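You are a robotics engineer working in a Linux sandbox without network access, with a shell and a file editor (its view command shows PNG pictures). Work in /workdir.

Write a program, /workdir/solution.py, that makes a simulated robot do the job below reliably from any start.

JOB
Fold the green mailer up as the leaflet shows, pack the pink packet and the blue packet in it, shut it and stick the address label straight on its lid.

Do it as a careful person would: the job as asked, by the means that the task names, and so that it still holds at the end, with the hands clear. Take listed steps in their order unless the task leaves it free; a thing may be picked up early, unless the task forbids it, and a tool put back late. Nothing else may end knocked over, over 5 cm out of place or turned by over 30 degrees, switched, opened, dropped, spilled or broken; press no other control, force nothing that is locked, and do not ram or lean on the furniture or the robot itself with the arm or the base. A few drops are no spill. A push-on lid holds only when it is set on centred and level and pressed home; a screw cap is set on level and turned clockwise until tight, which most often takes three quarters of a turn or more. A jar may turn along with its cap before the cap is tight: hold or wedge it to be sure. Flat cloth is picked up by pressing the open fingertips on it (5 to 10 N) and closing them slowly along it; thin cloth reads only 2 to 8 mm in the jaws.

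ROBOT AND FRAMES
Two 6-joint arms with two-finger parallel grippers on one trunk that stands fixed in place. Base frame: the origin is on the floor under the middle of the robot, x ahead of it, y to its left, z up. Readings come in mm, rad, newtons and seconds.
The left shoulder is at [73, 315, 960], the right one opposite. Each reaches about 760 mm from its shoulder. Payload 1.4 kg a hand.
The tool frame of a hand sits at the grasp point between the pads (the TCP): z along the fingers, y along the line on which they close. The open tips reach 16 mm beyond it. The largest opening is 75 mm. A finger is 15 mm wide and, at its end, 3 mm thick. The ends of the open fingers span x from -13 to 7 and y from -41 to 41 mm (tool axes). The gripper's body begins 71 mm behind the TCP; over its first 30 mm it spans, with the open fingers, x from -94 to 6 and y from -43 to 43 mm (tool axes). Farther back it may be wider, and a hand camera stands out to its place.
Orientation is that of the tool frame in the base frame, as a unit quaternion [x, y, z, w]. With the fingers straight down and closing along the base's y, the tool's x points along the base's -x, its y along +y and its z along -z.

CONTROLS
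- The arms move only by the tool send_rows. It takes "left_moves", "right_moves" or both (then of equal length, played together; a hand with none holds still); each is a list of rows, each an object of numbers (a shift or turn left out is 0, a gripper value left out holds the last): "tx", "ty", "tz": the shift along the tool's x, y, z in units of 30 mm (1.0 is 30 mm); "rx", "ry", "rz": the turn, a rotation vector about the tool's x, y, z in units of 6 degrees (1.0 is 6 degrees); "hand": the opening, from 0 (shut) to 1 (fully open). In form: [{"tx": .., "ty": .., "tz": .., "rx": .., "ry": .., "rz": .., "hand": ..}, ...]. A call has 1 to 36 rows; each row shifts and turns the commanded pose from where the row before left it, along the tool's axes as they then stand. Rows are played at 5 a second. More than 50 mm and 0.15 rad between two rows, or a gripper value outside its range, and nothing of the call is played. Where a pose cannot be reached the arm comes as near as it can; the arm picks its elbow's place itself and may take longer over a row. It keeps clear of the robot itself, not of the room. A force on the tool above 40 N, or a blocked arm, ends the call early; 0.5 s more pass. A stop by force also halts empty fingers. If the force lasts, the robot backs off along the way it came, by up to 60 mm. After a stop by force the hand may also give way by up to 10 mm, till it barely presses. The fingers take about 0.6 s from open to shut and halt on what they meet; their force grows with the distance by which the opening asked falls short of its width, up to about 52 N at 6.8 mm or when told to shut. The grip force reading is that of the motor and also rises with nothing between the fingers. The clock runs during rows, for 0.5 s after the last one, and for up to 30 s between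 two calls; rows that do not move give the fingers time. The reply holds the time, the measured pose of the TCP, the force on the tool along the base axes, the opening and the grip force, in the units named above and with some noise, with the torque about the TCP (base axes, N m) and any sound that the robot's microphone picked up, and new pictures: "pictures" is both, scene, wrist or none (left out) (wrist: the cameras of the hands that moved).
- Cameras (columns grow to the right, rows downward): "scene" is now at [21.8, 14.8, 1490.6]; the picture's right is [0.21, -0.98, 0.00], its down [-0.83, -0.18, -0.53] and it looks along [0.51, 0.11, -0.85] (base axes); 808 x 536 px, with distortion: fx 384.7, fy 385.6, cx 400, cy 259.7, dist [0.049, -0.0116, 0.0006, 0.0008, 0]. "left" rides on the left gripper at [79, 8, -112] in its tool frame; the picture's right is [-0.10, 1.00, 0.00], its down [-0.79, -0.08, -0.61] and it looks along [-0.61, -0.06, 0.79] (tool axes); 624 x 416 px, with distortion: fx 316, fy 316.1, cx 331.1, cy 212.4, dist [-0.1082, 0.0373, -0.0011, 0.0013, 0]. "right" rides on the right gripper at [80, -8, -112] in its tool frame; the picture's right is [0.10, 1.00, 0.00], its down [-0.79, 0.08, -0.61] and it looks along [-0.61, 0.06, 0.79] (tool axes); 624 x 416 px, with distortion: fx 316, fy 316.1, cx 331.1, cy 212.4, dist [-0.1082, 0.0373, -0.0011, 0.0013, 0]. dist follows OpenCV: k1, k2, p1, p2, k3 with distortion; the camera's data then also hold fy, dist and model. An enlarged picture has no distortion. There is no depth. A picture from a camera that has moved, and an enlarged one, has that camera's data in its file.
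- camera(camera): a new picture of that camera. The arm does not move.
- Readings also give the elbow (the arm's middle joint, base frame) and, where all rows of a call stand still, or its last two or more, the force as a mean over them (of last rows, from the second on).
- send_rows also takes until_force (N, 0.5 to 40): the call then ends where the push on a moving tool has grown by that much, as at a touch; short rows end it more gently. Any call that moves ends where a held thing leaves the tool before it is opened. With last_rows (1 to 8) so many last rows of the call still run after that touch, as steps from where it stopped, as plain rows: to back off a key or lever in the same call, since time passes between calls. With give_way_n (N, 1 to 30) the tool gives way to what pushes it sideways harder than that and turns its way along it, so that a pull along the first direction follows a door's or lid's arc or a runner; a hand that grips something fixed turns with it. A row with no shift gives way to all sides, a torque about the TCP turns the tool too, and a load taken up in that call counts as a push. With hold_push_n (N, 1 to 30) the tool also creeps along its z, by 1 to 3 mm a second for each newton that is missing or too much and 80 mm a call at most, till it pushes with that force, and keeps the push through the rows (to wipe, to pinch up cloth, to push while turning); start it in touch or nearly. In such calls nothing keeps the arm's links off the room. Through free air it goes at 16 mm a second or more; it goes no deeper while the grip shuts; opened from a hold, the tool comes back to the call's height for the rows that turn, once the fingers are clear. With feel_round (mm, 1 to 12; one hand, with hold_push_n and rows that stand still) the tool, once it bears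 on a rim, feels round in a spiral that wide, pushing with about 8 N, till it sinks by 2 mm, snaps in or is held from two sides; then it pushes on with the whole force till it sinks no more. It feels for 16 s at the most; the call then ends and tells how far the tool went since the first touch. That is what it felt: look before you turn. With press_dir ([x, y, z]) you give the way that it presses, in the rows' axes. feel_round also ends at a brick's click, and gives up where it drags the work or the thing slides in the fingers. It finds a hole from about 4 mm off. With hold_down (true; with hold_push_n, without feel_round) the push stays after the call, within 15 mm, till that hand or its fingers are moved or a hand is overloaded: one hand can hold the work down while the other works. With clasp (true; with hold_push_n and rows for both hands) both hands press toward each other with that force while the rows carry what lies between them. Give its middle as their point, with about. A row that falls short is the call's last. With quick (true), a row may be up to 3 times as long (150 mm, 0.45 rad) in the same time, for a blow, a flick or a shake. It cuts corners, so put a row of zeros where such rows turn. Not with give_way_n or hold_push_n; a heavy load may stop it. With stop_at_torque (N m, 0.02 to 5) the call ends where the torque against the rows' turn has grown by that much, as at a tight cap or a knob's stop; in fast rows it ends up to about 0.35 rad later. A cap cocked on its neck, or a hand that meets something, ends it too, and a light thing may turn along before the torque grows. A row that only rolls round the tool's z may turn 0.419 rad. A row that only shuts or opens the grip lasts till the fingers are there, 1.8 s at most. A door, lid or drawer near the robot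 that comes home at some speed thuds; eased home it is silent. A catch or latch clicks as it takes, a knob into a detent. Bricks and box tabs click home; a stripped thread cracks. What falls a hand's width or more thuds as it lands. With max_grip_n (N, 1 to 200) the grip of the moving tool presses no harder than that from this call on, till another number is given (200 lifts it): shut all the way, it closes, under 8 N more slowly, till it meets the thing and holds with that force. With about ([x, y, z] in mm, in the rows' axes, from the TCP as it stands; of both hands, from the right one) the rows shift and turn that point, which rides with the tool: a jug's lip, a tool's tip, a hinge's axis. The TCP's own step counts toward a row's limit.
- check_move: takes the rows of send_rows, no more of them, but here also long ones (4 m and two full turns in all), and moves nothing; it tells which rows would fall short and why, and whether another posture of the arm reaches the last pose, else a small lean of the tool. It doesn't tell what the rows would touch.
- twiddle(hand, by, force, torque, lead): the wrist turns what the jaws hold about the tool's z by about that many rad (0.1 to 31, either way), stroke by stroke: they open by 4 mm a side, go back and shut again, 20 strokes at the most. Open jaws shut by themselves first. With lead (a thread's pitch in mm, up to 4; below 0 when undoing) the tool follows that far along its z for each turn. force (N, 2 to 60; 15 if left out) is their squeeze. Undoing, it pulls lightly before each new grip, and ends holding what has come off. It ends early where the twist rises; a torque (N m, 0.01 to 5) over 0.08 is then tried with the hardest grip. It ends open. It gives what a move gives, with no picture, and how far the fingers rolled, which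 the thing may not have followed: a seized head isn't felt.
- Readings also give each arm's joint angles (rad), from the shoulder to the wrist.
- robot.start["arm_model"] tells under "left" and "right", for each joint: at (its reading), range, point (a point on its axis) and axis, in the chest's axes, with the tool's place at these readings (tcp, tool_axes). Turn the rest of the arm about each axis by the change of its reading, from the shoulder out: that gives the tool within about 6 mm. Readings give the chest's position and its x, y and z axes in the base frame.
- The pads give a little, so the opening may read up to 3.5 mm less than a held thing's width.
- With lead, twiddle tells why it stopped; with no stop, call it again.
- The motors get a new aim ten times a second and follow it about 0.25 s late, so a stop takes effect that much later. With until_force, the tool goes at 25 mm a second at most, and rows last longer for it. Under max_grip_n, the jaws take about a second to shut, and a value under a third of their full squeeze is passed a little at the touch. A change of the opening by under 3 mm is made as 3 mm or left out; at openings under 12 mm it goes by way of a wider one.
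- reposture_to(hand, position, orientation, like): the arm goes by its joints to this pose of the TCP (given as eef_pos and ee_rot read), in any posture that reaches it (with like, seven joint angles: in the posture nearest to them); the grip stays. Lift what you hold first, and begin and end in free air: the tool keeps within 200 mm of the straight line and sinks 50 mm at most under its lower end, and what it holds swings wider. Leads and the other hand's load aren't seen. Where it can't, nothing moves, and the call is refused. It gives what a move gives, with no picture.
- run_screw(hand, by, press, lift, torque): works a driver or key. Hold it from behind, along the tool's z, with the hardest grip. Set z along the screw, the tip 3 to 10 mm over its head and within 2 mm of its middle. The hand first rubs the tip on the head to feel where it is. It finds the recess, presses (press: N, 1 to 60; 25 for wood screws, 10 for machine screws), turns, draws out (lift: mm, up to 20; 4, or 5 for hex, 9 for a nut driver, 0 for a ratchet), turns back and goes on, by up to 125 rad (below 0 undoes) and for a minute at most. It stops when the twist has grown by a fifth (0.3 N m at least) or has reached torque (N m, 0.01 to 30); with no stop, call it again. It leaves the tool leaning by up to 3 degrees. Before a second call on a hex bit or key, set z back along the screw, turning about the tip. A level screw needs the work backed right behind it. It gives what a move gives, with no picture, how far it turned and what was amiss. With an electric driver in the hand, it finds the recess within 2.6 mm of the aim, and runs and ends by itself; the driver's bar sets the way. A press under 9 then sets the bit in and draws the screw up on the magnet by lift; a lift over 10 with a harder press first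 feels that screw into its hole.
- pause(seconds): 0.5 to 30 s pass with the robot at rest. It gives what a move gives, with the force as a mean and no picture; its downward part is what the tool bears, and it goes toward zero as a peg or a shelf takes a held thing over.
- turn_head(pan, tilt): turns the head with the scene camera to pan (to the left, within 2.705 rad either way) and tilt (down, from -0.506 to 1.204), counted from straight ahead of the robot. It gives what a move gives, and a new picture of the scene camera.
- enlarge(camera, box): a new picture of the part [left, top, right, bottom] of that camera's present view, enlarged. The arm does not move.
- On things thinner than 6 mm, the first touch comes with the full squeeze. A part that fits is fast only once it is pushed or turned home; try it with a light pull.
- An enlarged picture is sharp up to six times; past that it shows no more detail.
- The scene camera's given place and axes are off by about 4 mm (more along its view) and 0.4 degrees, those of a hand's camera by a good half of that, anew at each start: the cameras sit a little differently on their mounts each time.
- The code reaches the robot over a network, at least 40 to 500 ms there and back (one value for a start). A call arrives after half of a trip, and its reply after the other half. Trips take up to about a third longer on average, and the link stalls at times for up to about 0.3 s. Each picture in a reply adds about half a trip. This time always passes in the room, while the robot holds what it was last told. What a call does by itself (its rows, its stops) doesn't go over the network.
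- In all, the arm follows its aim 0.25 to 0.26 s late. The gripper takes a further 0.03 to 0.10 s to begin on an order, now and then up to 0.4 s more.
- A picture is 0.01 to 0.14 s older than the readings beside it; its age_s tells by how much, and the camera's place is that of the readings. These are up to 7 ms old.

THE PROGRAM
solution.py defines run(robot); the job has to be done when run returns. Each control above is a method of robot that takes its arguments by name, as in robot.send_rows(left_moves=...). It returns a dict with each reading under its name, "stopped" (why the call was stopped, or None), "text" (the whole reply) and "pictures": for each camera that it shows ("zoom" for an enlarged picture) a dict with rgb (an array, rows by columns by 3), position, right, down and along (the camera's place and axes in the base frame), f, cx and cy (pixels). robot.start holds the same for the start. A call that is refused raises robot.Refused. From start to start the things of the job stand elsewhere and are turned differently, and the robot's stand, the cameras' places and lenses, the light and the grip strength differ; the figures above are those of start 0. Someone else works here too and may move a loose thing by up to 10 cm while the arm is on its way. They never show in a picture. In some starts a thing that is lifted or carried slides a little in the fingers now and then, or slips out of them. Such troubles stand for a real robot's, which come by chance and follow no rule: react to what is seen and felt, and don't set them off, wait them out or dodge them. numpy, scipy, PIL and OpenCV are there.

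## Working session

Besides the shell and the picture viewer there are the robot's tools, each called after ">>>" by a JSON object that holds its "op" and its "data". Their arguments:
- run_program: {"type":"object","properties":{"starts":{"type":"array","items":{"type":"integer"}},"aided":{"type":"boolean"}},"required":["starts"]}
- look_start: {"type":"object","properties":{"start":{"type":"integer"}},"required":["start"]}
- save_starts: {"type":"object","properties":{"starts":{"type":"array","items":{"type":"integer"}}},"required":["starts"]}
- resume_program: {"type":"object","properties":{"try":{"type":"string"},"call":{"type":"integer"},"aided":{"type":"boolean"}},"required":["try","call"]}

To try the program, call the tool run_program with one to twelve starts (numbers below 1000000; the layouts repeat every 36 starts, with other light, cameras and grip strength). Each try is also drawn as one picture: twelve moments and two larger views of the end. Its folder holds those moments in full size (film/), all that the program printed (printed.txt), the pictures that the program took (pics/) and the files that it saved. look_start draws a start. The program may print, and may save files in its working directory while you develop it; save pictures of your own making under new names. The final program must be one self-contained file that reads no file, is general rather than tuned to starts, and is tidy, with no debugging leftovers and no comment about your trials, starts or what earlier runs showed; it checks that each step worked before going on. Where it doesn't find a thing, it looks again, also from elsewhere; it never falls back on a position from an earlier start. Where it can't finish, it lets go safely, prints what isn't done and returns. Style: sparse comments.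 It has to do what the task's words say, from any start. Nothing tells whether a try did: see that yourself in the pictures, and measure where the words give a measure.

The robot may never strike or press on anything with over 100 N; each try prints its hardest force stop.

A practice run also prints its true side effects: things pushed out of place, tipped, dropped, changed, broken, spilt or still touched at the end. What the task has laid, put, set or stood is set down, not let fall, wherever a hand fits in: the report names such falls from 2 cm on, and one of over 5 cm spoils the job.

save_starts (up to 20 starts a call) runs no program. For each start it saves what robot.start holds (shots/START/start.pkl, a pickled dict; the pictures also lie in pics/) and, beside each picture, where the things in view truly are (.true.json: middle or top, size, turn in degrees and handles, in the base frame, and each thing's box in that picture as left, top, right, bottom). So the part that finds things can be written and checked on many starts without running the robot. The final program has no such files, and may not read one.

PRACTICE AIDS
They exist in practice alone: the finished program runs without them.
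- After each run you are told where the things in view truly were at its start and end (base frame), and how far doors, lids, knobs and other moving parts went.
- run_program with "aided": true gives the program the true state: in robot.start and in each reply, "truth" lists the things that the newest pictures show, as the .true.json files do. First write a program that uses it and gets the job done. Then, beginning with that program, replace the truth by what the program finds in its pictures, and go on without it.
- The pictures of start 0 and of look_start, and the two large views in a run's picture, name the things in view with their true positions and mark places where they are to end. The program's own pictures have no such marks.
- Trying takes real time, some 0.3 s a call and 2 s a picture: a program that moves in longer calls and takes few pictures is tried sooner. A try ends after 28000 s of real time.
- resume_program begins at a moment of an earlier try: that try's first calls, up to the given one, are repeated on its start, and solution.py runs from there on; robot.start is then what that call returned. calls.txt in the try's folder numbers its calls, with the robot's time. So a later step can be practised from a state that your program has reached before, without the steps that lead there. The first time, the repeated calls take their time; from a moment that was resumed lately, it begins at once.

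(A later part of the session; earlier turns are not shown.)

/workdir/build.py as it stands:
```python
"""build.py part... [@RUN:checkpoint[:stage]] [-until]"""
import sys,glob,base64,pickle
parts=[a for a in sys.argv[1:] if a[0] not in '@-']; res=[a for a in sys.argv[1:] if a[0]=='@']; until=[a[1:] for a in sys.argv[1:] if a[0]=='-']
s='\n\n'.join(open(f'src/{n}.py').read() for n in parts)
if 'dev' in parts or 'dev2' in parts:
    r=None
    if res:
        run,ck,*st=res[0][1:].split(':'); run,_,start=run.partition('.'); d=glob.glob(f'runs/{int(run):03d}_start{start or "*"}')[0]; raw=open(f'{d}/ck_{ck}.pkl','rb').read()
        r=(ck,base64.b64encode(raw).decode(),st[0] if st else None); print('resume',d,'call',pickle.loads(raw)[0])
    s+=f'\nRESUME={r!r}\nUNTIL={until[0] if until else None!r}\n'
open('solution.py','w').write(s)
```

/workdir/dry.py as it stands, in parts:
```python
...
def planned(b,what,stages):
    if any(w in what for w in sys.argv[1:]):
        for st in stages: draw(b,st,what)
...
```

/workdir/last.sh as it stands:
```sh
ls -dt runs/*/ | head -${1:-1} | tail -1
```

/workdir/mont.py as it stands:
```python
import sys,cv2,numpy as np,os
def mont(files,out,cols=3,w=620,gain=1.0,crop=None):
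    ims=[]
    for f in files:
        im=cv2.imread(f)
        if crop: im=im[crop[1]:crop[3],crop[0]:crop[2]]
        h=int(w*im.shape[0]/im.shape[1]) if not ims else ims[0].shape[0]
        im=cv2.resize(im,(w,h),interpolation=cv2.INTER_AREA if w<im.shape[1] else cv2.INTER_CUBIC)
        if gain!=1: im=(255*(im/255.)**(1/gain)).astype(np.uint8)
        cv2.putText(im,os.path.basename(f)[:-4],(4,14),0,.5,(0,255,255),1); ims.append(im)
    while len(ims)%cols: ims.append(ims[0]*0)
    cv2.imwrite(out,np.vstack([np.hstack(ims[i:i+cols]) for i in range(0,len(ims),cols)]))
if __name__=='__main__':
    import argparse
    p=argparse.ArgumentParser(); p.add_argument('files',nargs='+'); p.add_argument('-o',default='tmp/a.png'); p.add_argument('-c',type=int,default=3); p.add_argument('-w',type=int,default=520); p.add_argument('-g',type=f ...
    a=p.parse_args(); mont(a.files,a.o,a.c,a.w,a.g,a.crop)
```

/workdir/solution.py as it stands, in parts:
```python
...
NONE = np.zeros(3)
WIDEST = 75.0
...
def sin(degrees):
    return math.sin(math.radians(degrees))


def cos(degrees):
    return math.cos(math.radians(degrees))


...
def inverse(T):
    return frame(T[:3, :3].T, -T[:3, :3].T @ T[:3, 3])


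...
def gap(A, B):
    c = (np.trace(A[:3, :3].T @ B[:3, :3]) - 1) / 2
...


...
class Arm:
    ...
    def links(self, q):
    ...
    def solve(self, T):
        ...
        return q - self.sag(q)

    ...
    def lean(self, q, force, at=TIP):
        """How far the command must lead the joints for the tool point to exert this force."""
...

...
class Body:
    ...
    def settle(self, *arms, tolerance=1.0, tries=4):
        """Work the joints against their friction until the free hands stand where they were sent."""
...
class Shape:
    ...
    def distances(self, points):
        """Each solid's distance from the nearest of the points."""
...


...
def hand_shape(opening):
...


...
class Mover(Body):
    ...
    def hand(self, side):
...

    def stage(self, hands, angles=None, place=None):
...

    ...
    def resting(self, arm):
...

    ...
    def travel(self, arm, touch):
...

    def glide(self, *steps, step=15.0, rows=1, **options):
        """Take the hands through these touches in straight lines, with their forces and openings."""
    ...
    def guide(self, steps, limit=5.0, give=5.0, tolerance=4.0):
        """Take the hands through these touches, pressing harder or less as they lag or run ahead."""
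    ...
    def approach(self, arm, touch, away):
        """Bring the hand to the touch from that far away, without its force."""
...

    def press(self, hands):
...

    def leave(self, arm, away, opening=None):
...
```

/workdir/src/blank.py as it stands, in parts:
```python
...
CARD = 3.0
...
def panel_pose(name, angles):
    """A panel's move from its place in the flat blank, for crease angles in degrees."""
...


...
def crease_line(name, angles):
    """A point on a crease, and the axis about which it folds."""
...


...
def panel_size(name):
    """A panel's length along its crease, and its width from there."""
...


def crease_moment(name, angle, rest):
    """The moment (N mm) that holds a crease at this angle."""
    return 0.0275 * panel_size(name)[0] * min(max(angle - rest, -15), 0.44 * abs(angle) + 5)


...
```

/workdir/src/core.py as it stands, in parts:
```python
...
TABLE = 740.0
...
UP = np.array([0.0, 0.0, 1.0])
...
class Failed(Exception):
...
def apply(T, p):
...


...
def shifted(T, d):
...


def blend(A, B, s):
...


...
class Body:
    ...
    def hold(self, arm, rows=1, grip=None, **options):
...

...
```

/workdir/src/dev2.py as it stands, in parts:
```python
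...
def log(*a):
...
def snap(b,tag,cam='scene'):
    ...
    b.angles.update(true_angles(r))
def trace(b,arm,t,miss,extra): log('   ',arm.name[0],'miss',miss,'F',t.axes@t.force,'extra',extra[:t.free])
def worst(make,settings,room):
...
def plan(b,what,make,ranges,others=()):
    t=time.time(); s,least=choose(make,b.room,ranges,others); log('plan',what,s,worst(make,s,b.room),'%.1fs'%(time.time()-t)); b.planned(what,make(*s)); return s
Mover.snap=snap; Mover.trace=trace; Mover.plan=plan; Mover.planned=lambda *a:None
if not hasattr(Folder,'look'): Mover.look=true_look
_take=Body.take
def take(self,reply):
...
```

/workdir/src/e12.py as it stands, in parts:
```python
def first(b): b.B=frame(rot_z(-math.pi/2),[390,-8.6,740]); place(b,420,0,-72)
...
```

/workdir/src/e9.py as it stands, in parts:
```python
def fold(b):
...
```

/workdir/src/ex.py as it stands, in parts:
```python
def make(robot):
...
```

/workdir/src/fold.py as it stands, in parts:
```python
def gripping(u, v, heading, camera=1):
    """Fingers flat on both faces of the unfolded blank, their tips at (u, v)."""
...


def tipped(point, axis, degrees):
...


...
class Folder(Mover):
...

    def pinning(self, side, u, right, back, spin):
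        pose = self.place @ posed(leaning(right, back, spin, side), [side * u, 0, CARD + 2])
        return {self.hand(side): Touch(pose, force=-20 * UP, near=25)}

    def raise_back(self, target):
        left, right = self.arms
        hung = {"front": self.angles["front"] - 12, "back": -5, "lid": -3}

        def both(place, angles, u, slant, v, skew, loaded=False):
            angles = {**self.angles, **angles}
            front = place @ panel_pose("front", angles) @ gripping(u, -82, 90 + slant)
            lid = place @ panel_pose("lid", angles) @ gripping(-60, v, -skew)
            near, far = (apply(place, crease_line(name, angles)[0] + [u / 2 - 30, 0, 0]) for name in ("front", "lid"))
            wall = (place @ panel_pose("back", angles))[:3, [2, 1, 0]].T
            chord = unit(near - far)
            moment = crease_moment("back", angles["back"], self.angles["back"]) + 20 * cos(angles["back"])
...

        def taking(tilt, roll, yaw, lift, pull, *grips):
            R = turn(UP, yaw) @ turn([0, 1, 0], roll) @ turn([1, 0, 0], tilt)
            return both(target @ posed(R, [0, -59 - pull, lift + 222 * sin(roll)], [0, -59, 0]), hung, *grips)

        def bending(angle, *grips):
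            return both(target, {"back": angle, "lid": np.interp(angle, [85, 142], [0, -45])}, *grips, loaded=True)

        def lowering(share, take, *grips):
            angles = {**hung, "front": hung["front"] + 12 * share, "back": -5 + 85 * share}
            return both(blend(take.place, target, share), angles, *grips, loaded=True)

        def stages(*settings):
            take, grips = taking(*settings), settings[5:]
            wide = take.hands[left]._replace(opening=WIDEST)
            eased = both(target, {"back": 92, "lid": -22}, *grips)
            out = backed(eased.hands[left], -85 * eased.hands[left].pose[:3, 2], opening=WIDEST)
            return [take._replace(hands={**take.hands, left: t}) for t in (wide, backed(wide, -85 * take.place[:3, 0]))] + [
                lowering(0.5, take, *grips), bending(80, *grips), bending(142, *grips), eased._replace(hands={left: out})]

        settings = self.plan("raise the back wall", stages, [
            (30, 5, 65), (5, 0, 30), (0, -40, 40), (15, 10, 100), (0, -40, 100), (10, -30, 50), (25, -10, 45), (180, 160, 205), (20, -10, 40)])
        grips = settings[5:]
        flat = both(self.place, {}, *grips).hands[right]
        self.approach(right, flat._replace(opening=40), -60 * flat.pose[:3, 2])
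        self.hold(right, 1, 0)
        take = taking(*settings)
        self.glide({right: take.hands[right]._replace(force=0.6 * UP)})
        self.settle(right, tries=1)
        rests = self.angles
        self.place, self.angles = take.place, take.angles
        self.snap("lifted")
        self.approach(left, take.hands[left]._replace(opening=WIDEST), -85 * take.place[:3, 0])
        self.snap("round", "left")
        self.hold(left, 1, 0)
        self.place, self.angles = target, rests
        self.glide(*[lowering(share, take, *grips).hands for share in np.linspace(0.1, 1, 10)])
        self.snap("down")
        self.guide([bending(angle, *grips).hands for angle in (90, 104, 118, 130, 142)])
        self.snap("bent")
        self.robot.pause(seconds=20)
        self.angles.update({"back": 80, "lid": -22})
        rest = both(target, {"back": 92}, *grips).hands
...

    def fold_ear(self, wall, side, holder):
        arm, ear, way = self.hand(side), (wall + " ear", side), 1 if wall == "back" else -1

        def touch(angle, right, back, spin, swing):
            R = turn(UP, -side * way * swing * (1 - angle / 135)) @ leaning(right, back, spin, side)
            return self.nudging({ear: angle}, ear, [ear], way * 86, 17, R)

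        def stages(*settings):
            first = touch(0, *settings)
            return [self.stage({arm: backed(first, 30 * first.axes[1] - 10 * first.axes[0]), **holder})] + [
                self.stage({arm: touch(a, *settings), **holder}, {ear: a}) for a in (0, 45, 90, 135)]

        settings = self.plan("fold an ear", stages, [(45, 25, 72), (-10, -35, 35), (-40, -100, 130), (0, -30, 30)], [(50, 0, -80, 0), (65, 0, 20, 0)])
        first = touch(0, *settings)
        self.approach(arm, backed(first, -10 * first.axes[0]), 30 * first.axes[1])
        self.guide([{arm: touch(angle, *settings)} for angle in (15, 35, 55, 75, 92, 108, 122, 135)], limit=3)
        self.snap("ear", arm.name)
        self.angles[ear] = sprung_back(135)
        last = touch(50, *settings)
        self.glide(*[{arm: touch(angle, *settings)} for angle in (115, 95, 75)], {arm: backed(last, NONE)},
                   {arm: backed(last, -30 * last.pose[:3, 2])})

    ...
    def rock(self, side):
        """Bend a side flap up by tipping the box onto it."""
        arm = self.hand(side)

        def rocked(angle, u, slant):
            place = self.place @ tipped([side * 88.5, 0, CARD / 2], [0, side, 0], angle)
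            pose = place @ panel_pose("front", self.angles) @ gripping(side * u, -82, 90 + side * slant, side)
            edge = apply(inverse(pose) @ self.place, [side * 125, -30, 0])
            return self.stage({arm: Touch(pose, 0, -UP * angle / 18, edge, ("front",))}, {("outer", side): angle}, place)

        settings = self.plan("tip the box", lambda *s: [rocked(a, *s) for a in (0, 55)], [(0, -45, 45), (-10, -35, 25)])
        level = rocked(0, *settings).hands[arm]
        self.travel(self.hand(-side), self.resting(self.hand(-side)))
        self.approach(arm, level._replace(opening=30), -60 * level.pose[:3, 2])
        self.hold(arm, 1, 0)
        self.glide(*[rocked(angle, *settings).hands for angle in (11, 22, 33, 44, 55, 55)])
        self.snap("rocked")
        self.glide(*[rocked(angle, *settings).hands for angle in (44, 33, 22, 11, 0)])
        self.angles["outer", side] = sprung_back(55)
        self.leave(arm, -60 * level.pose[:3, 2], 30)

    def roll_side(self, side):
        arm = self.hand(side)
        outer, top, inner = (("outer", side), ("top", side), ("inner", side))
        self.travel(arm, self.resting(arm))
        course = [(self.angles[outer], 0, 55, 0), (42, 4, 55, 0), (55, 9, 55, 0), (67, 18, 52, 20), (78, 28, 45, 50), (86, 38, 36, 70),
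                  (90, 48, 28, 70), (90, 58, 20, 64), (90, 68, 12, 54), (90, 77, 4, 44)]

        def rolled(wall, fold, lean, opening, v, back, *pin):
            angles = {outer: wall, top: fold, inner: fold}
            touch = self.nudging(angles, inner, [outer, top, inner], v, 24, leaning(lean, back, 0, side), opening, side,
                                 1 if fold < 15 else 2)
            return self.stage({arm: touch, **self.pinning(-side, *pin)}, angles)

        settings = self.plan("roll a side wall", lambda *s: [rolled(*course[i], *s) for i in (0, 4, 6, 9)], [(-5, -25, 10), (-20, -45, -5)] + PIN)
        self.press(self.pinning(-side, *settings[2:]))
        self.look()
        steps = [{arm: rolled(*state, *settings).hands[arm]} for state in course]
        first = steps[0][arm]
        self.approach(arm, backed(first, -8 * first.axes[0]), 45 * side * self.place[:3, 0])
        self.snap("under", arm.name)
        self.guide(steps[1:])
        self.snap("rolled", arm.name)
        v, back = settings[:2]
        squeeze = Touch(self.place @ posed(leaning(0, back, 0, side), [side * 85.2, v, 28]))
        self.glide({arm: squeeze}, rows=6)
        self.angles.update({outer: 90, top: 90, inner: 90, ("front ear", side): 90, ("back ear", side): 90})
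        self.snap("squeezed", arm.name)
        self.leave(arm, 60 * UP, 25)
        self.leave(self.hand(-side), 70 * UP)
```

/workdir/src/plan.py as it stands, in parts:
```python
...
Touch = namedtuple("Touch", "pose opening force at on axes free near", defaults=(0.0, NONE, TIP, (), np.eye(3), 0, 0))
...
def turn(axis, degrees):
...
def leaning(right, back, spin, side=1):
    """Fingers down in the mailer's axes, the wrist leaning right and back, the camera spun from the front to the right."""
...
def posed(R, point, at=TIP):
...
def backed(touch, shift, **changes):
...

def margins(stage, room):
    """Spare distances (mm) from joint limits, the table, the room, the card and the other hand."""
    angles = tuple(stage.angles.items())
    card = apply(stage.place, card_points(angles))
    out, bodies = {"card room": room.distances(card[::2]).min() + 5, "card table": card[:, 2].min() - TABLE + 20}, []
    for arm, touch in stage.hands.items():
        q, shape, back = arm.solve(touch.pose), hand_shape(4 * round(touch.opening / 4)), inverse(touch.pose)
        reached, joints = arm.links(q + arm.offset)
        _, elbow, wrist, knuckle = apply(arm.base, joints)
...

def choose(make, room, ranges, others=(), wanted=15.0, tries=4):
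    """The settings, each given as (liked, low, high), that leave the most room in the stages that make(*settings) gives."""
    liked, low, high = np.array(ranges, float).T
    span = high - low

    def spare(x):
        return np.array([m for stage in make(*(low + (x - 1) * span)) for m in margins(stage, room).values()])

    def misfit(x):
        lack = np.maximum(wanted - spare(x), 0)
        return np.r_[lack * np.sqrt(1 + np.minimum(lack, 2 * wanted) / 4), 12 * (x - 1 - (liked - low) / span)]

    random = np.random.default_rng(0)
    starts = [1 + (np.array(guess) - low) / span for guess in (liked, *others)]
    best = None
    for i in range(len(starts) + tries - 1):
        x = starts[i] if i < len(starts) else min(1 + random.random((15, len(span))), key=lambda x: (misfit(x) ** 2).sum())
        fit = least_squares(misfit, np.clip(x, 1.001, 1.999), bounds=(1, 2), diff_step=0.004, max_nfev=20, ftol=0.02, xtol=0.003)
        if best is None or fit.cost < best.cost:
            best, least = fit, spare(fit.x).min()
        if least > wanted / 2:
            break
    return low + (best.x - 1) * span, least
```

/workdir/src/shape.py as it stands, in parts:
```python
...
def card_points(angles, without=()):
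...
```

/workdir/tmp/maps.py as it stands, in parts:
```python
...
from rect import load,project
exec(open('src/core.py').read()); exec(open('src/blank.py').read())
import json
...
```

View /workdir/tmp/a.png

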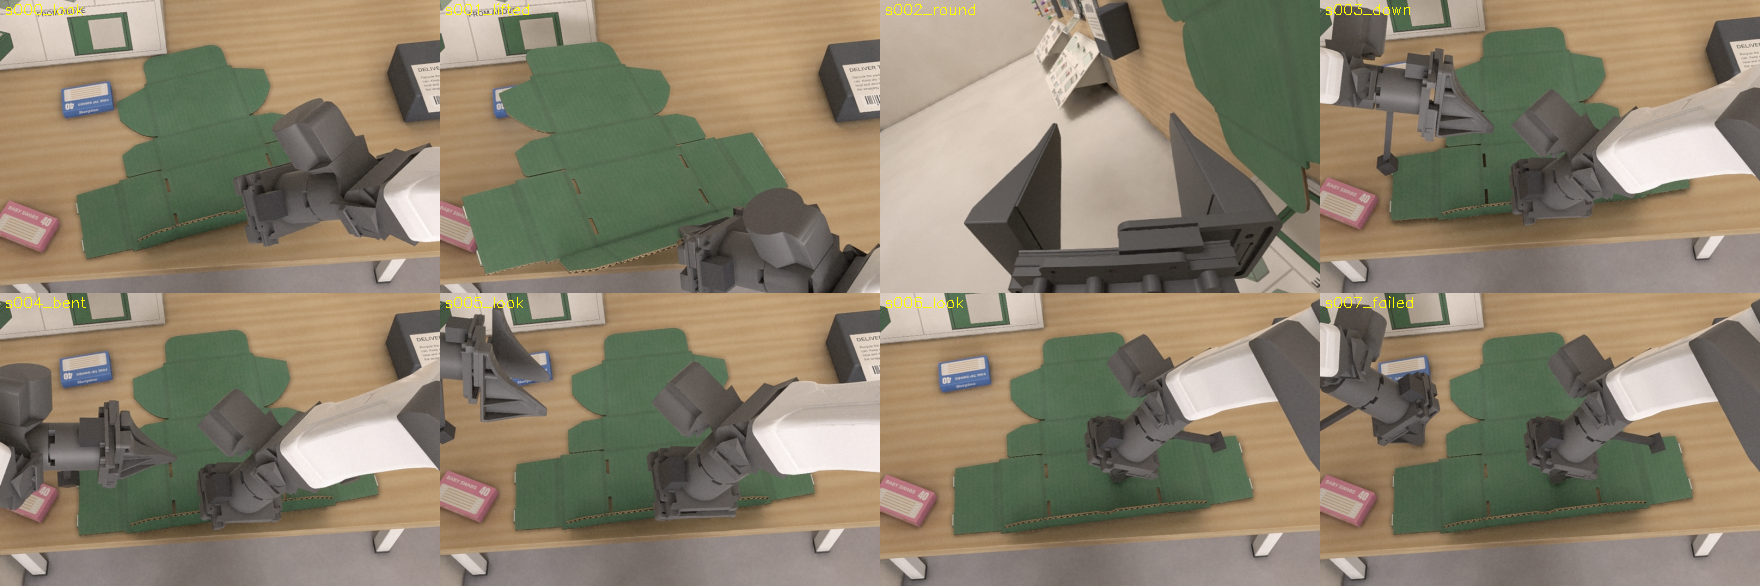

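```bash
cd /workdir && python3 - <<'E'
s=open('src/fold.py').read()
s=s.replace('''        hung = {"front": self.angles["front"] - 12, "back": -5, "lid": -3}
''','')
i=s.index("        def taking("); j=s.index("        def bending(")
s=s[:i]+'''        def taking(tilt, roll, yaw, pull, sag, *grips):
            R = turn(UP, yaw) @ turn([0, 1, 0], roll) @ turn([1, 0, 0], -tilt)
            angles = {**self.angles, "front": self.angles["front"] - sag}
            return both(rested(target @ posed(R, [0, -59 - pull, 0], [0, -59, 0]), angles), angles, *grips)

'''+s[j:]
i=s.index("            angles = {**hung"); j=s.index("        def stages(*settings):\n            take")
s=s[:i]+'''            angles = {**self.angles, "front": np.interp(share, [0, 1], [take.angles["front"], self.angles["front"]]), "back": 80 * share}
            return both(rested(blend(take.place, target, share), angles), angles, *grips, loaded=True)

'''+s[j:]
s=s.replace("(30, 5, 65), (5, 0, 30), (0, -40, 40), (15, 10, 100), (0, -40, 100),","(25, 5, 55), (15, 0, 35), (0, -40, 40), (0, -60, 100), (5, 0, 22),")
s=s.replace("lowering(0.5, take, *grips),","lowering(0.3, take, *grips), lowering(0.65, take, *grips),")
s=s.replace("force=0.6 * UP","force=0.4 * UP")
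s=s.replace("PIN = [",'''def rested(place, angles):
    return shifted(place, UP * (TABLE + CARD / 2 - apply(place, card_points(tuple(angles.items())))[:, 2].min()))


PIN = [''',1)
s=s.replace("self.hold(left, 1, 0)","self.pinch(left)").replace("self.hold(right, 1, 0)","self.pinch(right)").replace("self.hold(arm, 1, 0)","self.pinch(arm)")
s=s.replace("    def pinning(",'''    def pinch(self, arm):
        self.hold(arm, 1, 0)
        if not 1.0 < arm.opening < 5.0:
            raise Failed(f"the {arm.name} hand did not get hold of the card")

    def pinning(''')
open('src/fold.py','w').write(s)
s=open('src/dev2.py').read()
s=s.replace("b.planned(what,make(*s)); return s","b.planned(what,make(*s))\n    if least<-4 and not DRY: raise Failed('plan')\n    return s")
open('src/dev2.py','w').write(s)
E
python3 build.py core blank shape plan mover fold dev2 cal25 g1 @40:raise_base:back && time python3 dry.py "back wall" 2>&1 | grep -v '^ ' | cut -c1-200 | head -4
```

```text
resume runs/040_start25 call 77
plan raise the back wall [ 11.6  28.2  16.1   3.9   5.    8.   26.2 184.1  13.9] {'left card': (10, 0), 'left joints': (6, 6)} 3.2s
== earsL 35 s
plan hold the base [20. 35.  0. 90.] {} 0.0s
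plan fold an ear [ 42.4 -18.8 -40.  -18.7] {'left fingers': (10, 1)} 0.2s
real	0m8.280s
user	0m7.253s
sys	0m1.172s
```

View /workdir/tmp/a.png

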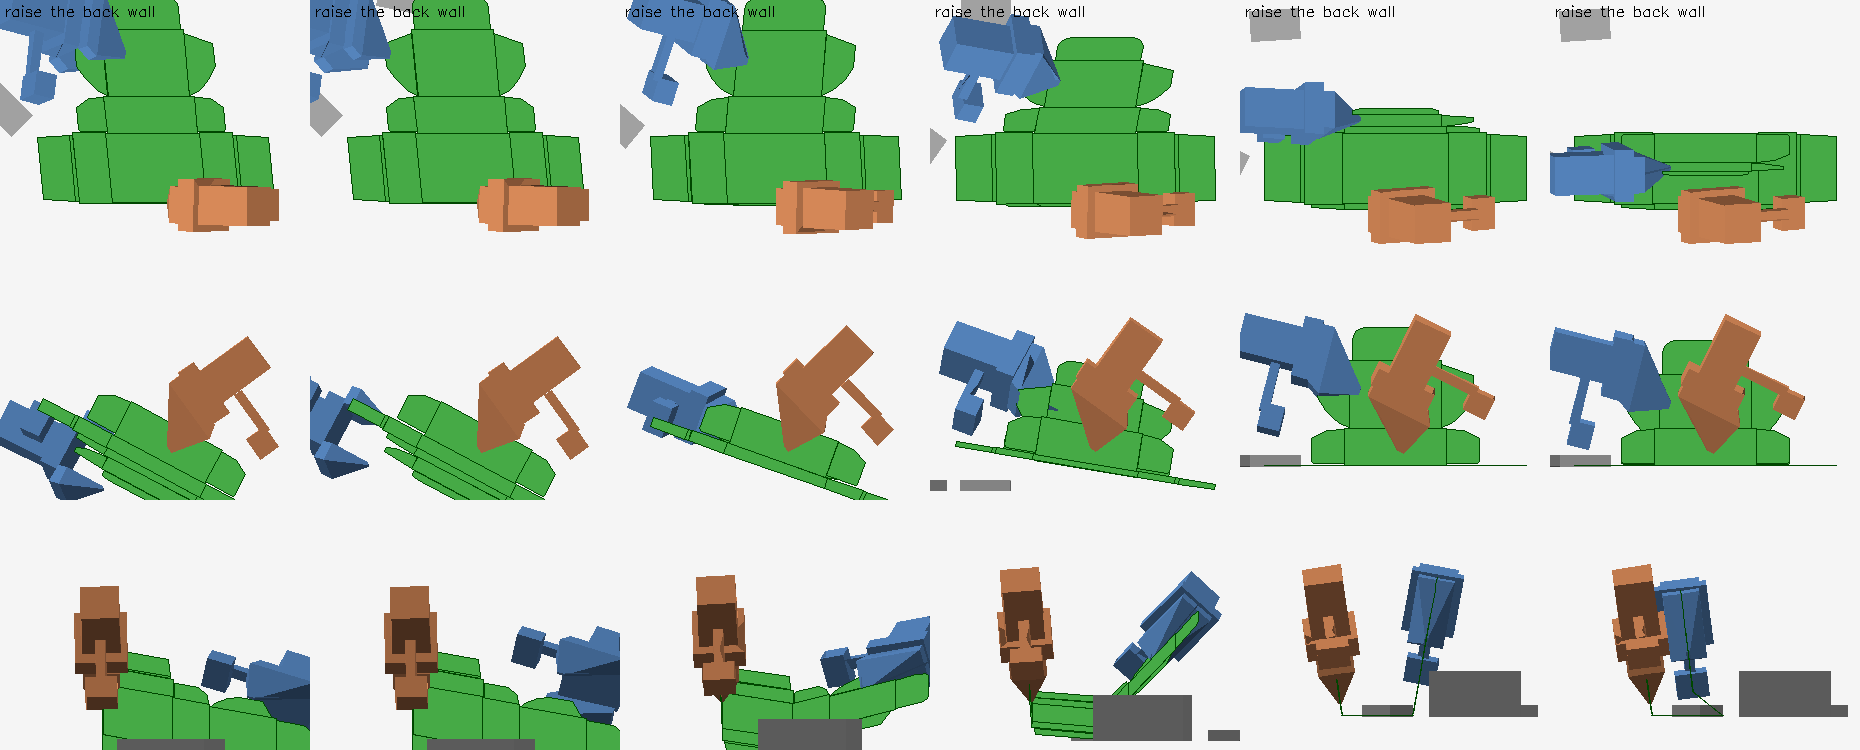

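```bash
cd /workdir && sed -i 's/turn(\[1, 0, 0\], -tilt)/turn([1, 0, 0], -tilt - 0.8 * roll)/; s/(25, 5, 55), (15, 0, 35)/(10, 3, 40), (15, 0, 35)/' src/fold.py && python3 build.py core blank shape plan mover fold dev2 cal25 g1 @40:raise_base:back && time python3 dry.py 2>&1 | grep -v '^ ' | cut -c1-200 | head -2; cat > rep.sh <<'E'
# rep.sh [first pic] [n pics]: log of the last run + montage
d=$(sh last.sh); cut -c1-${W:-170} $d/log.txt | grep -v "^$SKIP_NONE\$" | grep -v "${SKIP:-^\$}" | head -${N:-120}; python3 mont.py $(ls $d/s0*.png | tail -n +$((${1:-0}+1)) | head -${2:-12}) -c 4 -w 440
E
```

```text
resume runs/040_start25 call 77
plan raise the back wall [  3.   31.4  14.7  19.    5.7   5.7  27.9 184.3  13.8] {'left card': (10, 0), 'left joints': (6, 6)} 3.8s
== earsL 39 s
real	0m8.887s
user	0m7.806s
sys	0m1.280s
```

>>> {"op": "resume_program", "data": {"try": "runs/040_start25", "call": 77, "aided": true}}

```text
start 25: the program ran to its end; ended at 164 s after 20 calls; force stops 0; side effects: order box front is still touched; order box lid is still touched; order box left dust is still touched; picture: runs/045_start25/film.png
truly, at the start (base frame, mm): green mailer middle [390.0, -9.0, 742.0], turned -90.0 degrees; pink packet middle [367.0, 291.0, 749.0], turned -114.0 degrees; green mailer inside top [394.0, -9.0, 743.0], turned -90.0 degrees; blue packet middle [596.0, 221.0, 749.0], turned 99.0 degrees; address label middle [543.0, -362.0, 815.0], turned -86.0 degrees; green mailer right front ear middle [301.0, -120.0, 742.0], turned to -0.0 degrees (shut 90.0, open 0.0); green mailer right outer wall middle [390.0, -129.0, 742.0], turned to 0.0 degrees (shut 90.0, open 0.0); green mailer right wall top middle [390.0, -163.0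, 742.0], turned to -0.0 degrees (shut 90.0, open 0.0); green mailer right inner wall middle [390.0, -198.0, 742.0], turned to -0.0 degrees (shut 90.0, open 0.0); green mailer front wall middle [300.0, -9.0, 742.0], turned to -0.0 degrees (shut 90.0, open 0.0); green mailer left front ear middle [301.0, 102.0, 742.0], turned to 0.0 degrees (shut 90.0, open 0.0); green mailer right back ear middle [479.0, -120.0, 742.0], turned to -0.0 degrees (shut 90.0, open 0.0); green mailer left wall top middle [390.0, 146.0, 742.0], turned to -0.0 degrees (shut 90.0, open 0.0); green mailer left outer wall middle [390.0, 111.0, 742.0], turned to 0.0 degrees (shut 90.0, open 0.0); green mailer left inner wall middle [390.0, 181.0, 742.0], turned to -0.0 degrees (shut 90.0, open 0.0); green mailer back wall middle [481.0, -8.0, 742.0], turned to -0.1 degrees (shut 90.0, open 0.0)
truly, at the end (base frame, mm): green mailer middle [351.0, -2.0, 762.0], turned -82.0 degrees; pink packet middle [367.0, 291.0, 749.0], turned -114.0 degrees; green mailer inside top [355.0, -1.0, 765.0], turned -82.0 degrees; blue packet middle [595.0, 224.0, 749.0], turned 97.0 degrees; address label middle [543.0, -362.0, 815.0], turned -86.0 degrees; green mailer front wall middle [295.0, -10.0, 772.0], turned to 106.9 degrees (shut 90.0, open 0.0); green mailer left lid wing middle [442.0, 113.0, 877.0], turned to -0.1 degrees (shut 90.0, open 0.0); green mailer lid middle [456.0, 14.0, 877.0], turned to 55.5 degrees (shut 90.0, open 0.0); green mailer left back ear middle [415.0, 120.0, 799.0], turned to 0.0 degrees (shut 90.0, open 0.0); green mailer right front ear middle [310.0, -120.0, 772.0], turned to -0.9 degrees (shut 90.0, open 0.0); green mailer tuck flap middle [455.0, 14.0, 962.0], turned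 to 0.0 degrees (shut 90.0, open 0.0); green mailer back wall middle [432.0, 10.0, 801.0], turned to 14.4 degrees (shut 90.0, open 0.0); green mailer right outer wall middle [368.0, -121.0, 763.0], turned to 1.2 degrees (shut 90.0, open 0.0); green mailer left front ear middle [279.0, 100.0, 770.0], turned to -0.9 degrees (shut 90.0, open 0.0); green mailer left outer wall middle [335.0, 117.0, 761.0], turned to 0.0 degrees (shut 90.0, open 0.0); green mailer right wall top middle [372.0, -155.0, 764.0], turned to 0.1 degrees (shut 90.0, open 0.0)
truly, parts that move: green mailer right front ear turns from 90 (shut) to 0 (open) degrees: -0 at the start, -1 to -0 on the way, -0.9 at the end; green mailer right outer wall turns from 90 (shut) to 0 (open) degrees: 0 at the start, 0 to 1.9 on the way, 1.2 at the end; green mailer right wall top turns from 90 (shut) to 0 (open) degrees: -0 at the start, -0 to 0.1 on the way, 0.1 at the end; green mailer right inner wall turns from 90 (shut) to 0 (open) degrees: -0 at the start, -0 to -0 on the way, -0 at the end; green mailer front wall turns from 90 (shut) to 0 (open) degrees: -0 at the start, -0 to 106.9 on the way, 106.9 at the end; green mailer left front ear turns from 90 (shut) to 0 (open) degrees: 0 at the start, -1 to 0 on the way, -0.9 at the end; green mailer right back ear turns from 90 (shut) to 0 (open) degrees: -0 at the start, -0 to 0.1 on the way, 0.1 at the end; green mailer left wall top turns from 90 (shut) to 0 (open) degrees: -0 at the start, -0 to 0.2 on the way, 0.2 at the end
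```

```bash
cd /workdir && sh rep.sh 1
```

```text
* look t 134.3 green [416, -2, 741] -77 tilt 0 front=82 open [0.0, 26.3]
plan raise the back wall [  3.4  32.1  15.   16.2   7.5   7.   26.7 184.2  13.9] {'left card': (10, 0), 'left joints': (6, 6)} 3.2s
* lifted t 147.1 green [343, 27, 897] -69 tilt 42 front=74 open [0.0, 2.2]
* round t 152.8 green [343, 27, 897] -69 tilt 42 front=74 open [74.8, 2.2]
* down t 160.9 green [352, -3, 759] -82 tilt 17 back=14 front=104 lid=51 open [2.2, 2.2]
    l miss [24.7 -6.1  4.5] F [ 3.3 -2.8  0. ] extra [2.6]
    r miss [18.9 -6.7  1.9] F [ 3.3 -0.  -1. ] extra [2.2]
    l miss [ 20.1 -11.2   2.8] F [ 3.3 -2.8  0. ] extra [4.8]
    r miss [19.6 -7.6  1.9] F [ 3.3 -0.  -1. ] extra [4.6]
    l miss [ 19.8 -12.7   3.9] F [ 3.3 -2.8  0. ] extra [5.]
    r miss [19.  -8.5  1.6] F [ 3.3 -0.  -1. ] extra [5.]
FAILED the card does not follow the hand
* failed t 164.1 green [351, -2, 762] -82 tilt 21 back=14 front=107 lid=56 open [2.2, 2.2]
== ck end call 97 t 164.1 real 71
```

View /workdir/tmp/a.png

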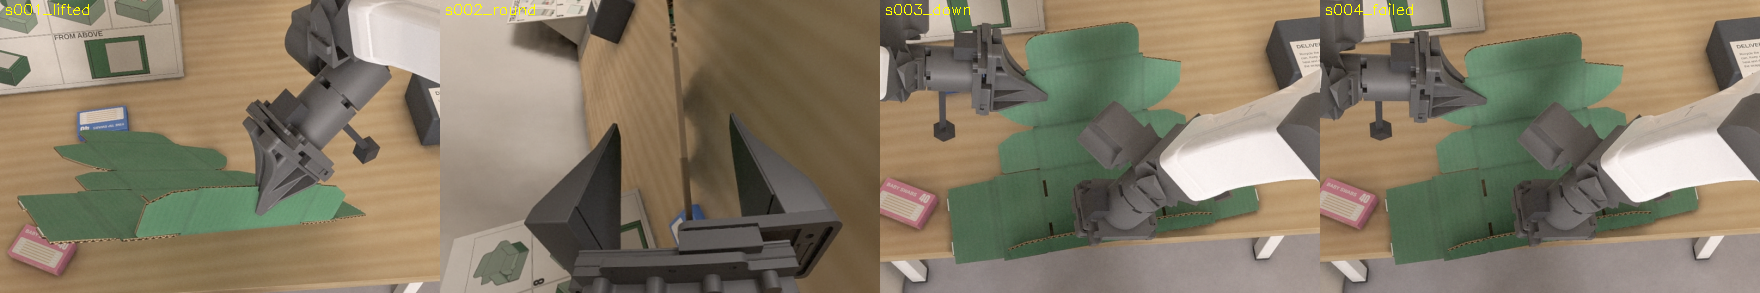

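```bash
cd /workdir
grep -A14 "^def raise_base" runs/040_start25/solution.py | cut -c1-200; python3 - <<'E'
s=open('src/blank.py').read()
s=s.replace("    return 0.0275 * panel_size(name)[0] * min(max(angle - rest, -15), 0.44 * abs(angle) + 5)","""    spring = max(12.0, 0.44 * abs(angle) + 5, 0.8 * abs(rest) + 9)
    return 1.75 * panel_size(name)[0] * min(1.0, max(-1.0 if rest < 10 else -0.2, (angle - rest) / spring))""")
open('src/blank.py','w').write(s)
s=open('src/plan.py').read()
i=s.index("def margins"); j=s.index("def choose")
s=s[:i]+'''def limbs(arm, q):
    """The hand's pose and points along the arm."""
    T, joints = arm.links(q + arm.offset)
    _, elbow, wrist, knuckle = apply(arm.base, joints)
    return arm.base @ T, np.array([knuckle, wrist, 0.75 * wrist + 0.25 * elbow, (wrist + elbow) / 2, elbow])


def apart(one, two):
    spare = [np.linalg.norm(one[2][:, None] - two[2], axis=2).min() - 145]
    for (shape, T, _), (other, U, limb) in ((one, two), (two, one)):
        spare += [shape.distances(apply(inverse(T) @ U, other.points)).min() - 15, shape.distances(apply(inverse(T), limb)).min() - 70]
    return min(spare)


def margins(stage, room):
    """Spare distances (mm) from joint limits, the table, the room, the card and the other hand."""
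    angles = tuple(stage.angles.items())
    card = apply(stage.place, card_points(angles))
    out = {"card room": room.distances(card[::2]).min() + 5, "card table": card[:, 2].min() - TABLE + 20}
    real, sent = [], []
    for arm, touch in stage.hands.items():
        q, shape, back = arm.solve(touch.pose), hand_shape(4 * round(touch.opening / 4)), inverse(touch.pose)
        reached, limb = limbs(arm, q)
        points = apply(touch.pose, shape.points)
        pressed = q + arm.lean(q, touch.force, touch.at) if touch.force.any() else q
        slack = 100 * min(arm.slack(q), arm.slack(pressed))
        short = gap(reached, touch.pose)[0] if q[2] + arm.offset[2] < 0.25 else 0
        near = shape.distances(apply(back, card))
        if touch.on or touch.near:
            others = apply(back @ stage.place, card_points(angles, touch.on))
            near[:2] = shape.distances(others[((others - touch.at) ** 2).sum(1) > touch.near ** 2])[:2]
        out[arm.name + " joints"] = min(slack, slack * math.sin(q[4]), 100 * math.sin(q[4]) - 17) - short
        out[arm.name + " table"] = points[shape.points[:, 2] < -45, 2].min() - TABLE - CARD
        out[arm.name + " room"] = min(room.distances(points).min(), room.distances(limb).min() - 45)
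        out[arm.name + " fingers"] = 2 * near[:2].min()
        out[arm.name + " card"] = min(near[2:].min(), np.linalg.norm(card[::6, None] - limb, axis=2).min() - 45)
        real.append((shape, touch.pose, limb))
        sent.append(real[-1] if pressed is q else (shape, *limbs(arm, pressed)))
    if len(real) == 2:
        out["hands"] = apart(*real)
        out["commands"] = apart(*sent) + 5 if any(t.force.any() for t in stage.hands.values()) else out["hands"] + 5
    return out


'''+s[j:]
open('src/plan.py','w').write(s)
s=open('src/fold.py').read()
i=s.index("    def raise_back"); j=s.index("    def fold_ear(")
s=s[:i]+'''    def front_grip(self, place, angles, u, slant, side=1):
        pose = place @ panel_pose("front", {**self.angles, **angles}) @ gripping(side * u, -82, 90 + side * slant, side)
        return Touch(pose, at=apply(inverse(pose) @ place, [side * u, -59, 0]), on=("front", ("front ear", side)))

    def grasp(self, arm, touch, away, opening=40):
        self.approach(arm, backed(touch, NONE, opening=opening), away)
        self.pinch(arm)

    def raise_back(self, target):
        left, right = self.arms
        start, broken = self.place, 30.0

        def lifting(angle, u, slant, *pin):
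            place, angles = start @ tipped([0, 59, CARD / 2], [-1, 0, 0], angle), {"back": angle, "front": self.angles["front"] - angle / 3}
            grip = self.front_grip(place, angles, u, slant)
            force = place[:3, 2] * (crease_moment("back", angle, 0) / 118 + 0.2)
            held = Touch(start @ posed(leaning(*pin, -1), [-45, 76, CARD + 2]), force=-14 * UP, near=25)
            return self.stage({right: grip._replace(force=force, axes=place[:3, [2, 1, 0]].T, free=1), left: held}, angles, place)

        def both(place, angles, u, slant, v, skew, loaded=False):
            angles = {**self.angles, **angles}
            lid = place @ panel_pose("lid", angles) @ gripping(-60, v, -skew)
            crease = apply(inverse(lid) @ place, crease_line("lid", angles)[0] + [u, 0, 0])
            wall = (place @ panel_pose("back", angles))[:3, [2, 1, 0]].T
            bend, unbend = crease_moment("back", angles["back"], broken), crease_moment("lid", angles["lid"], 0)
            pushes = [(bend - unbend) / 63, min(-bend / 118 - 0.5, (bend - unbend) / 63 * cos(angles["back"]))]
            force = np.linalg.lstsq([wall[0], place[:3, 2]], pushes, rcond=None)[0] * loaded
            counter = -force * [1, 1, angles["back"] < 80] - loaded * UP * (angles["back"] >= 80)
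            return self.stage({left: Touch(lid, 0, force, crease, ("lid", ("wing", -1)), wall, 1),
                               right: self.front_grip(place, angles, u, slant)._replace(force=counter, axes=place[:3, [1, 0, 2]].T, free=1)},
                              angles, place)

        def taking(tilt, roll, yaw, pull, sag, *grips):
            R = turn(UP, yaw) @ turn([0, 1, 0], roll) @ turn([-1, 0, 0], tilt + 0.8 * roll + broken)
            angles = {**self.angles, "front": self.angles["front"] - sag, "back": broken}
            return both(rested(target @ posed(R, [0, -59 - pull, 0], [0, -59, 0]), angles), angles, *grips)

        def bending(angle, *grips):
            return both(target, {"back": angle, "lid": np.interp(angle, [95, 142], [0, -40])}, *grips, loaded=True)

        def lowering(share, take, *grips):
            angles = {**self.angles, "back": 80}
            angles = {name: angle + share * (angles[name] - angle) for name, angle in take.angles.items()}
            return both(rested(blend(take.place, target, share), angles), angles, *grips, loaded=True)

        def stages(*settings):
            take, grips = taking(*settings), settings[5:]
            wide = take.hands[left]._replace(opening=WIDEST)
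            eased = both(target, {"back": 92, "lid": -22}, *grips)
            out = backed(eased.hands[left], -85 * eased.hands[left].pose[:3, 2], opening=WIDEST)
            return [take._replace(hands={**take.hands, left: t}) for t in (wide, backed(wide, -85 * take.place[:3, 0]))] + [
                lowering(0.35, take, *grips), lowering(0.7, take, *grips), bending(110, *grips), bending(142, *grips), eased._replace(hands={left: out})]

        settings = self.plan("raise the back wall", stages, [
            (5, -5, 30), (15, 0, 35), (0, -40, 40), (0, -60, 100), (15, 0, 30), (10, -30, 50), (25, -10, 45), (180, 160, 205), (20, -10, 40)])
        grips = settings[5:]
        pin = self.plan("break the back crease", lambda *s: [lifting(a, *grips[:2], *s) for a in (0, 58)], [(40, 15, 60), (0, -30, 40), (60, -30, 130)])
        flat = lifting(0, *grips[:2], *pin).hands
        self.grasp(right, flat[right], -60 * flat[right].pose[:3, 2])
        self.press({left: flat[left]})
        self.guide([{right: lifting(a, *grips[:2], *pin).hands[right]} for a in (8, 18, 28, 38, 48, 58)], limit=3)
        self.snap("broken")
        self.glide(*[{right: backed(lifting(a, *grips[:2], *pin).hands[right], NONE)} for a in (48, 39, broken)])
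        rests, eased, take = self.angles, lifting(broken, *grips[:2], *pin), taking(*settings)
        self.place, self.angles = eased.place, eased.angles
        self.leave(left, -90 * flat[left].pose[:3, 2])
        self.travel(left, self.resting(left))
        self.glide({right: take.hands[right]._replace(force=0.4 * UP)})
        self.settle(right, tries=1)
        self.place, self.angles = take.place, take.angles
        self.snap("lifted")
        self.grasp(left, take.hands[left], -85 * take.place[:3, 0], WIDEST)
        self.place, self.angles = target, rests
        self.glide(*[lowering(share, take, *grips).hands for share in np.linspace(0.1, 1, 10)])
        self.snap("down")
        self.guide([bending(angle, *grips).hands for angle in (90, 104, 118, 130, 142)])
        self.snap("bent")
        self.robot.pause(seconds=20)
        self.angles.update({"back": 80, "lid": -22})
        rest = both(target, {"back": 92}, *grips).hands
        self.glide(rest, rows=8)
        self.leave(left, -85 * rest[left].pose[:3, 2], WIDEST)
        self.leave(right, -60 * rest[right].pose[:3, 2], 30)

'''+s[j:]
s=s.replace('''            pose = place @ panel_pose("front", self.angles) @ gripping(side * u, -82, 90 + side * slant, side)
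            edge = apply(inverse(pose) @ self.place, [side * 125, -30, 0])
            return self.stage({arm: Touch(pose, 0, -UP * angle / 18, edge, ("front",))}, {("outer", side): angle}, place)''','''            grip = self.front_grip(place, {}, u, slant, side)
            edge = apply(inverse(grip.pose) @ self.place, [side * 135, -50, 0])
            return self.stage({arm: grip._replace(force=-UP * min(4.5, angle / 4), at=edge)}, {("outer", side): angle}, place)''')
s=s.replace('''        self.approach(arm, level._replace(opening=30), -60 * level.pose[:3, 2])
        self.pinch(arm)
''','''        self.grasp(arm, level, -60 * level.pose[:3, 2], 30)
''')
s=s.replace("self.glide(*[rocked(angle, *settings).hands for angle in (44, 33, 22, 11, 0)])","self.glide(*[{arm: backed(rocked(angle, *settings).hands[arm], NONE)} for angle in (44, 33, 22, 11, 0)])")
i=s.index("        course = ["); j=s.index("        def rolled")
s=s[:i]+'''        course = [(self.angles[outer], 0, 55, 0), (40, 2, 55, 0), (55, 3, 55, 0), (70, 4, 55, 0), (82, 5, 55, 10), (90, 9, 52, 30), (90, 22, 45, 55),
                  (90, 35, 36, 70), (90, 47, 28, 70), (90, 58, 20, 64), (90, 68, 12, 54), (90, 77, 4, 44)]

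'''+s[j:]
s=s.replace("for i in (0, 4, 6, 9)]","for i in (0, 5, 8, 11)]")
open('src/fold.py','w').write(s)
s=open('src/dev2.py').read()
s=s.replace("'extra',extra[:t.free])","'extra',extra[:t.free],'read',-t.axes@arm.force)")
open('src/dev2.py','w').write(s)
E
python3 build.py core blank shape plan mover fold dev2 cal25 g1 @40:raise_base:back && time python3 dry.py 2>&1 | grep -v '^ ' | cut -c1-220
```

```text
def raise_base(b):
    L,R=b.arms; B=b.B
    pin(b,L,B@aimed([-45,74,3],*along(10,42)),16,0)
    def G(phi,lean,rho=42):
        h=np.array([30,59-118*cos(phi),1.5+118*sin(phi)]); d=np.array([0,sin(lean),cos(lean)])
        return B@aimed(h+rho*d,-d*cos(28)-np.array([sin(28),0,0]),[1,0,0],[0,0,0])
    b.swing({R:R.solve(G(0,-10,100))},{R:.5}); b.move(R,G(0,-10),step=15); b.settle(R); b.hold(R,3,0); show(b,'pinch',R)
    arc(b,R,lambda p:G(p,-10+p*.38),[10,20,30,40,50,58],lambda a:(.3+2*moment(4.7,a)/118)*np.array([0,sin(a),cos(a)]),np.zeros(3)); snap(b,'tilted')
    b.push(R,[G(p,-10+p*.38) for p in(45,30,15,0)],[0,0,0],step=12,rows=8); b.hold(R,3,.5); b.move(R,G(0,-10,100)); unpin(b,L,90); b.angles['back']=25; snap(b,'free'); b.B=true_blank(b)
def back(b):
    L,R=b.arms; B=b.B
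    pin(b,R,B@aimed([146,0,3],*along(180,43)),20,.6)
    def Hd(p,el,yaw=0): return B@aimed(p,[cos(el)*cos(yaw),cos(el)*sin(yaw),-sin(el)],[0,-1,0])
    def Fk(th,u=-70,rho=54): return Hd(np.array([u,59,1.5])+turn([1,0,0],th)@[0,rho,-(3+4*sin(th))],np.interp(th,[20,40,90,140],[32,22,22,45]))
    b.swing({L:L.solve(Hd([-155,120,90],33))},{L:0}); b.move(L,Hd([-150,120,18],33)); b.settle(L); show(b,'before',L)
resume runs/040_start25 call 77
plan raise the back wall [ -2.6  31.8   9.5  73.1  23.4   9.2  29.4 184.1  13.9] {'left card': (10, 0), 'left joints': (6, 6)} 4.6s
plan break the back crease [43.6 22.5 50.5] {'card room': (11, 0), 'right joints': (-61, 1)} 0.4s
Traceback (most recent call last):
sol.Failed: the right arm does not reach (joints [0.54, 1.32, 0.23, 1.81, 0.89, -1.28])
real	0m5.599s
user	0m5.247s
sys	0m0.459s
```

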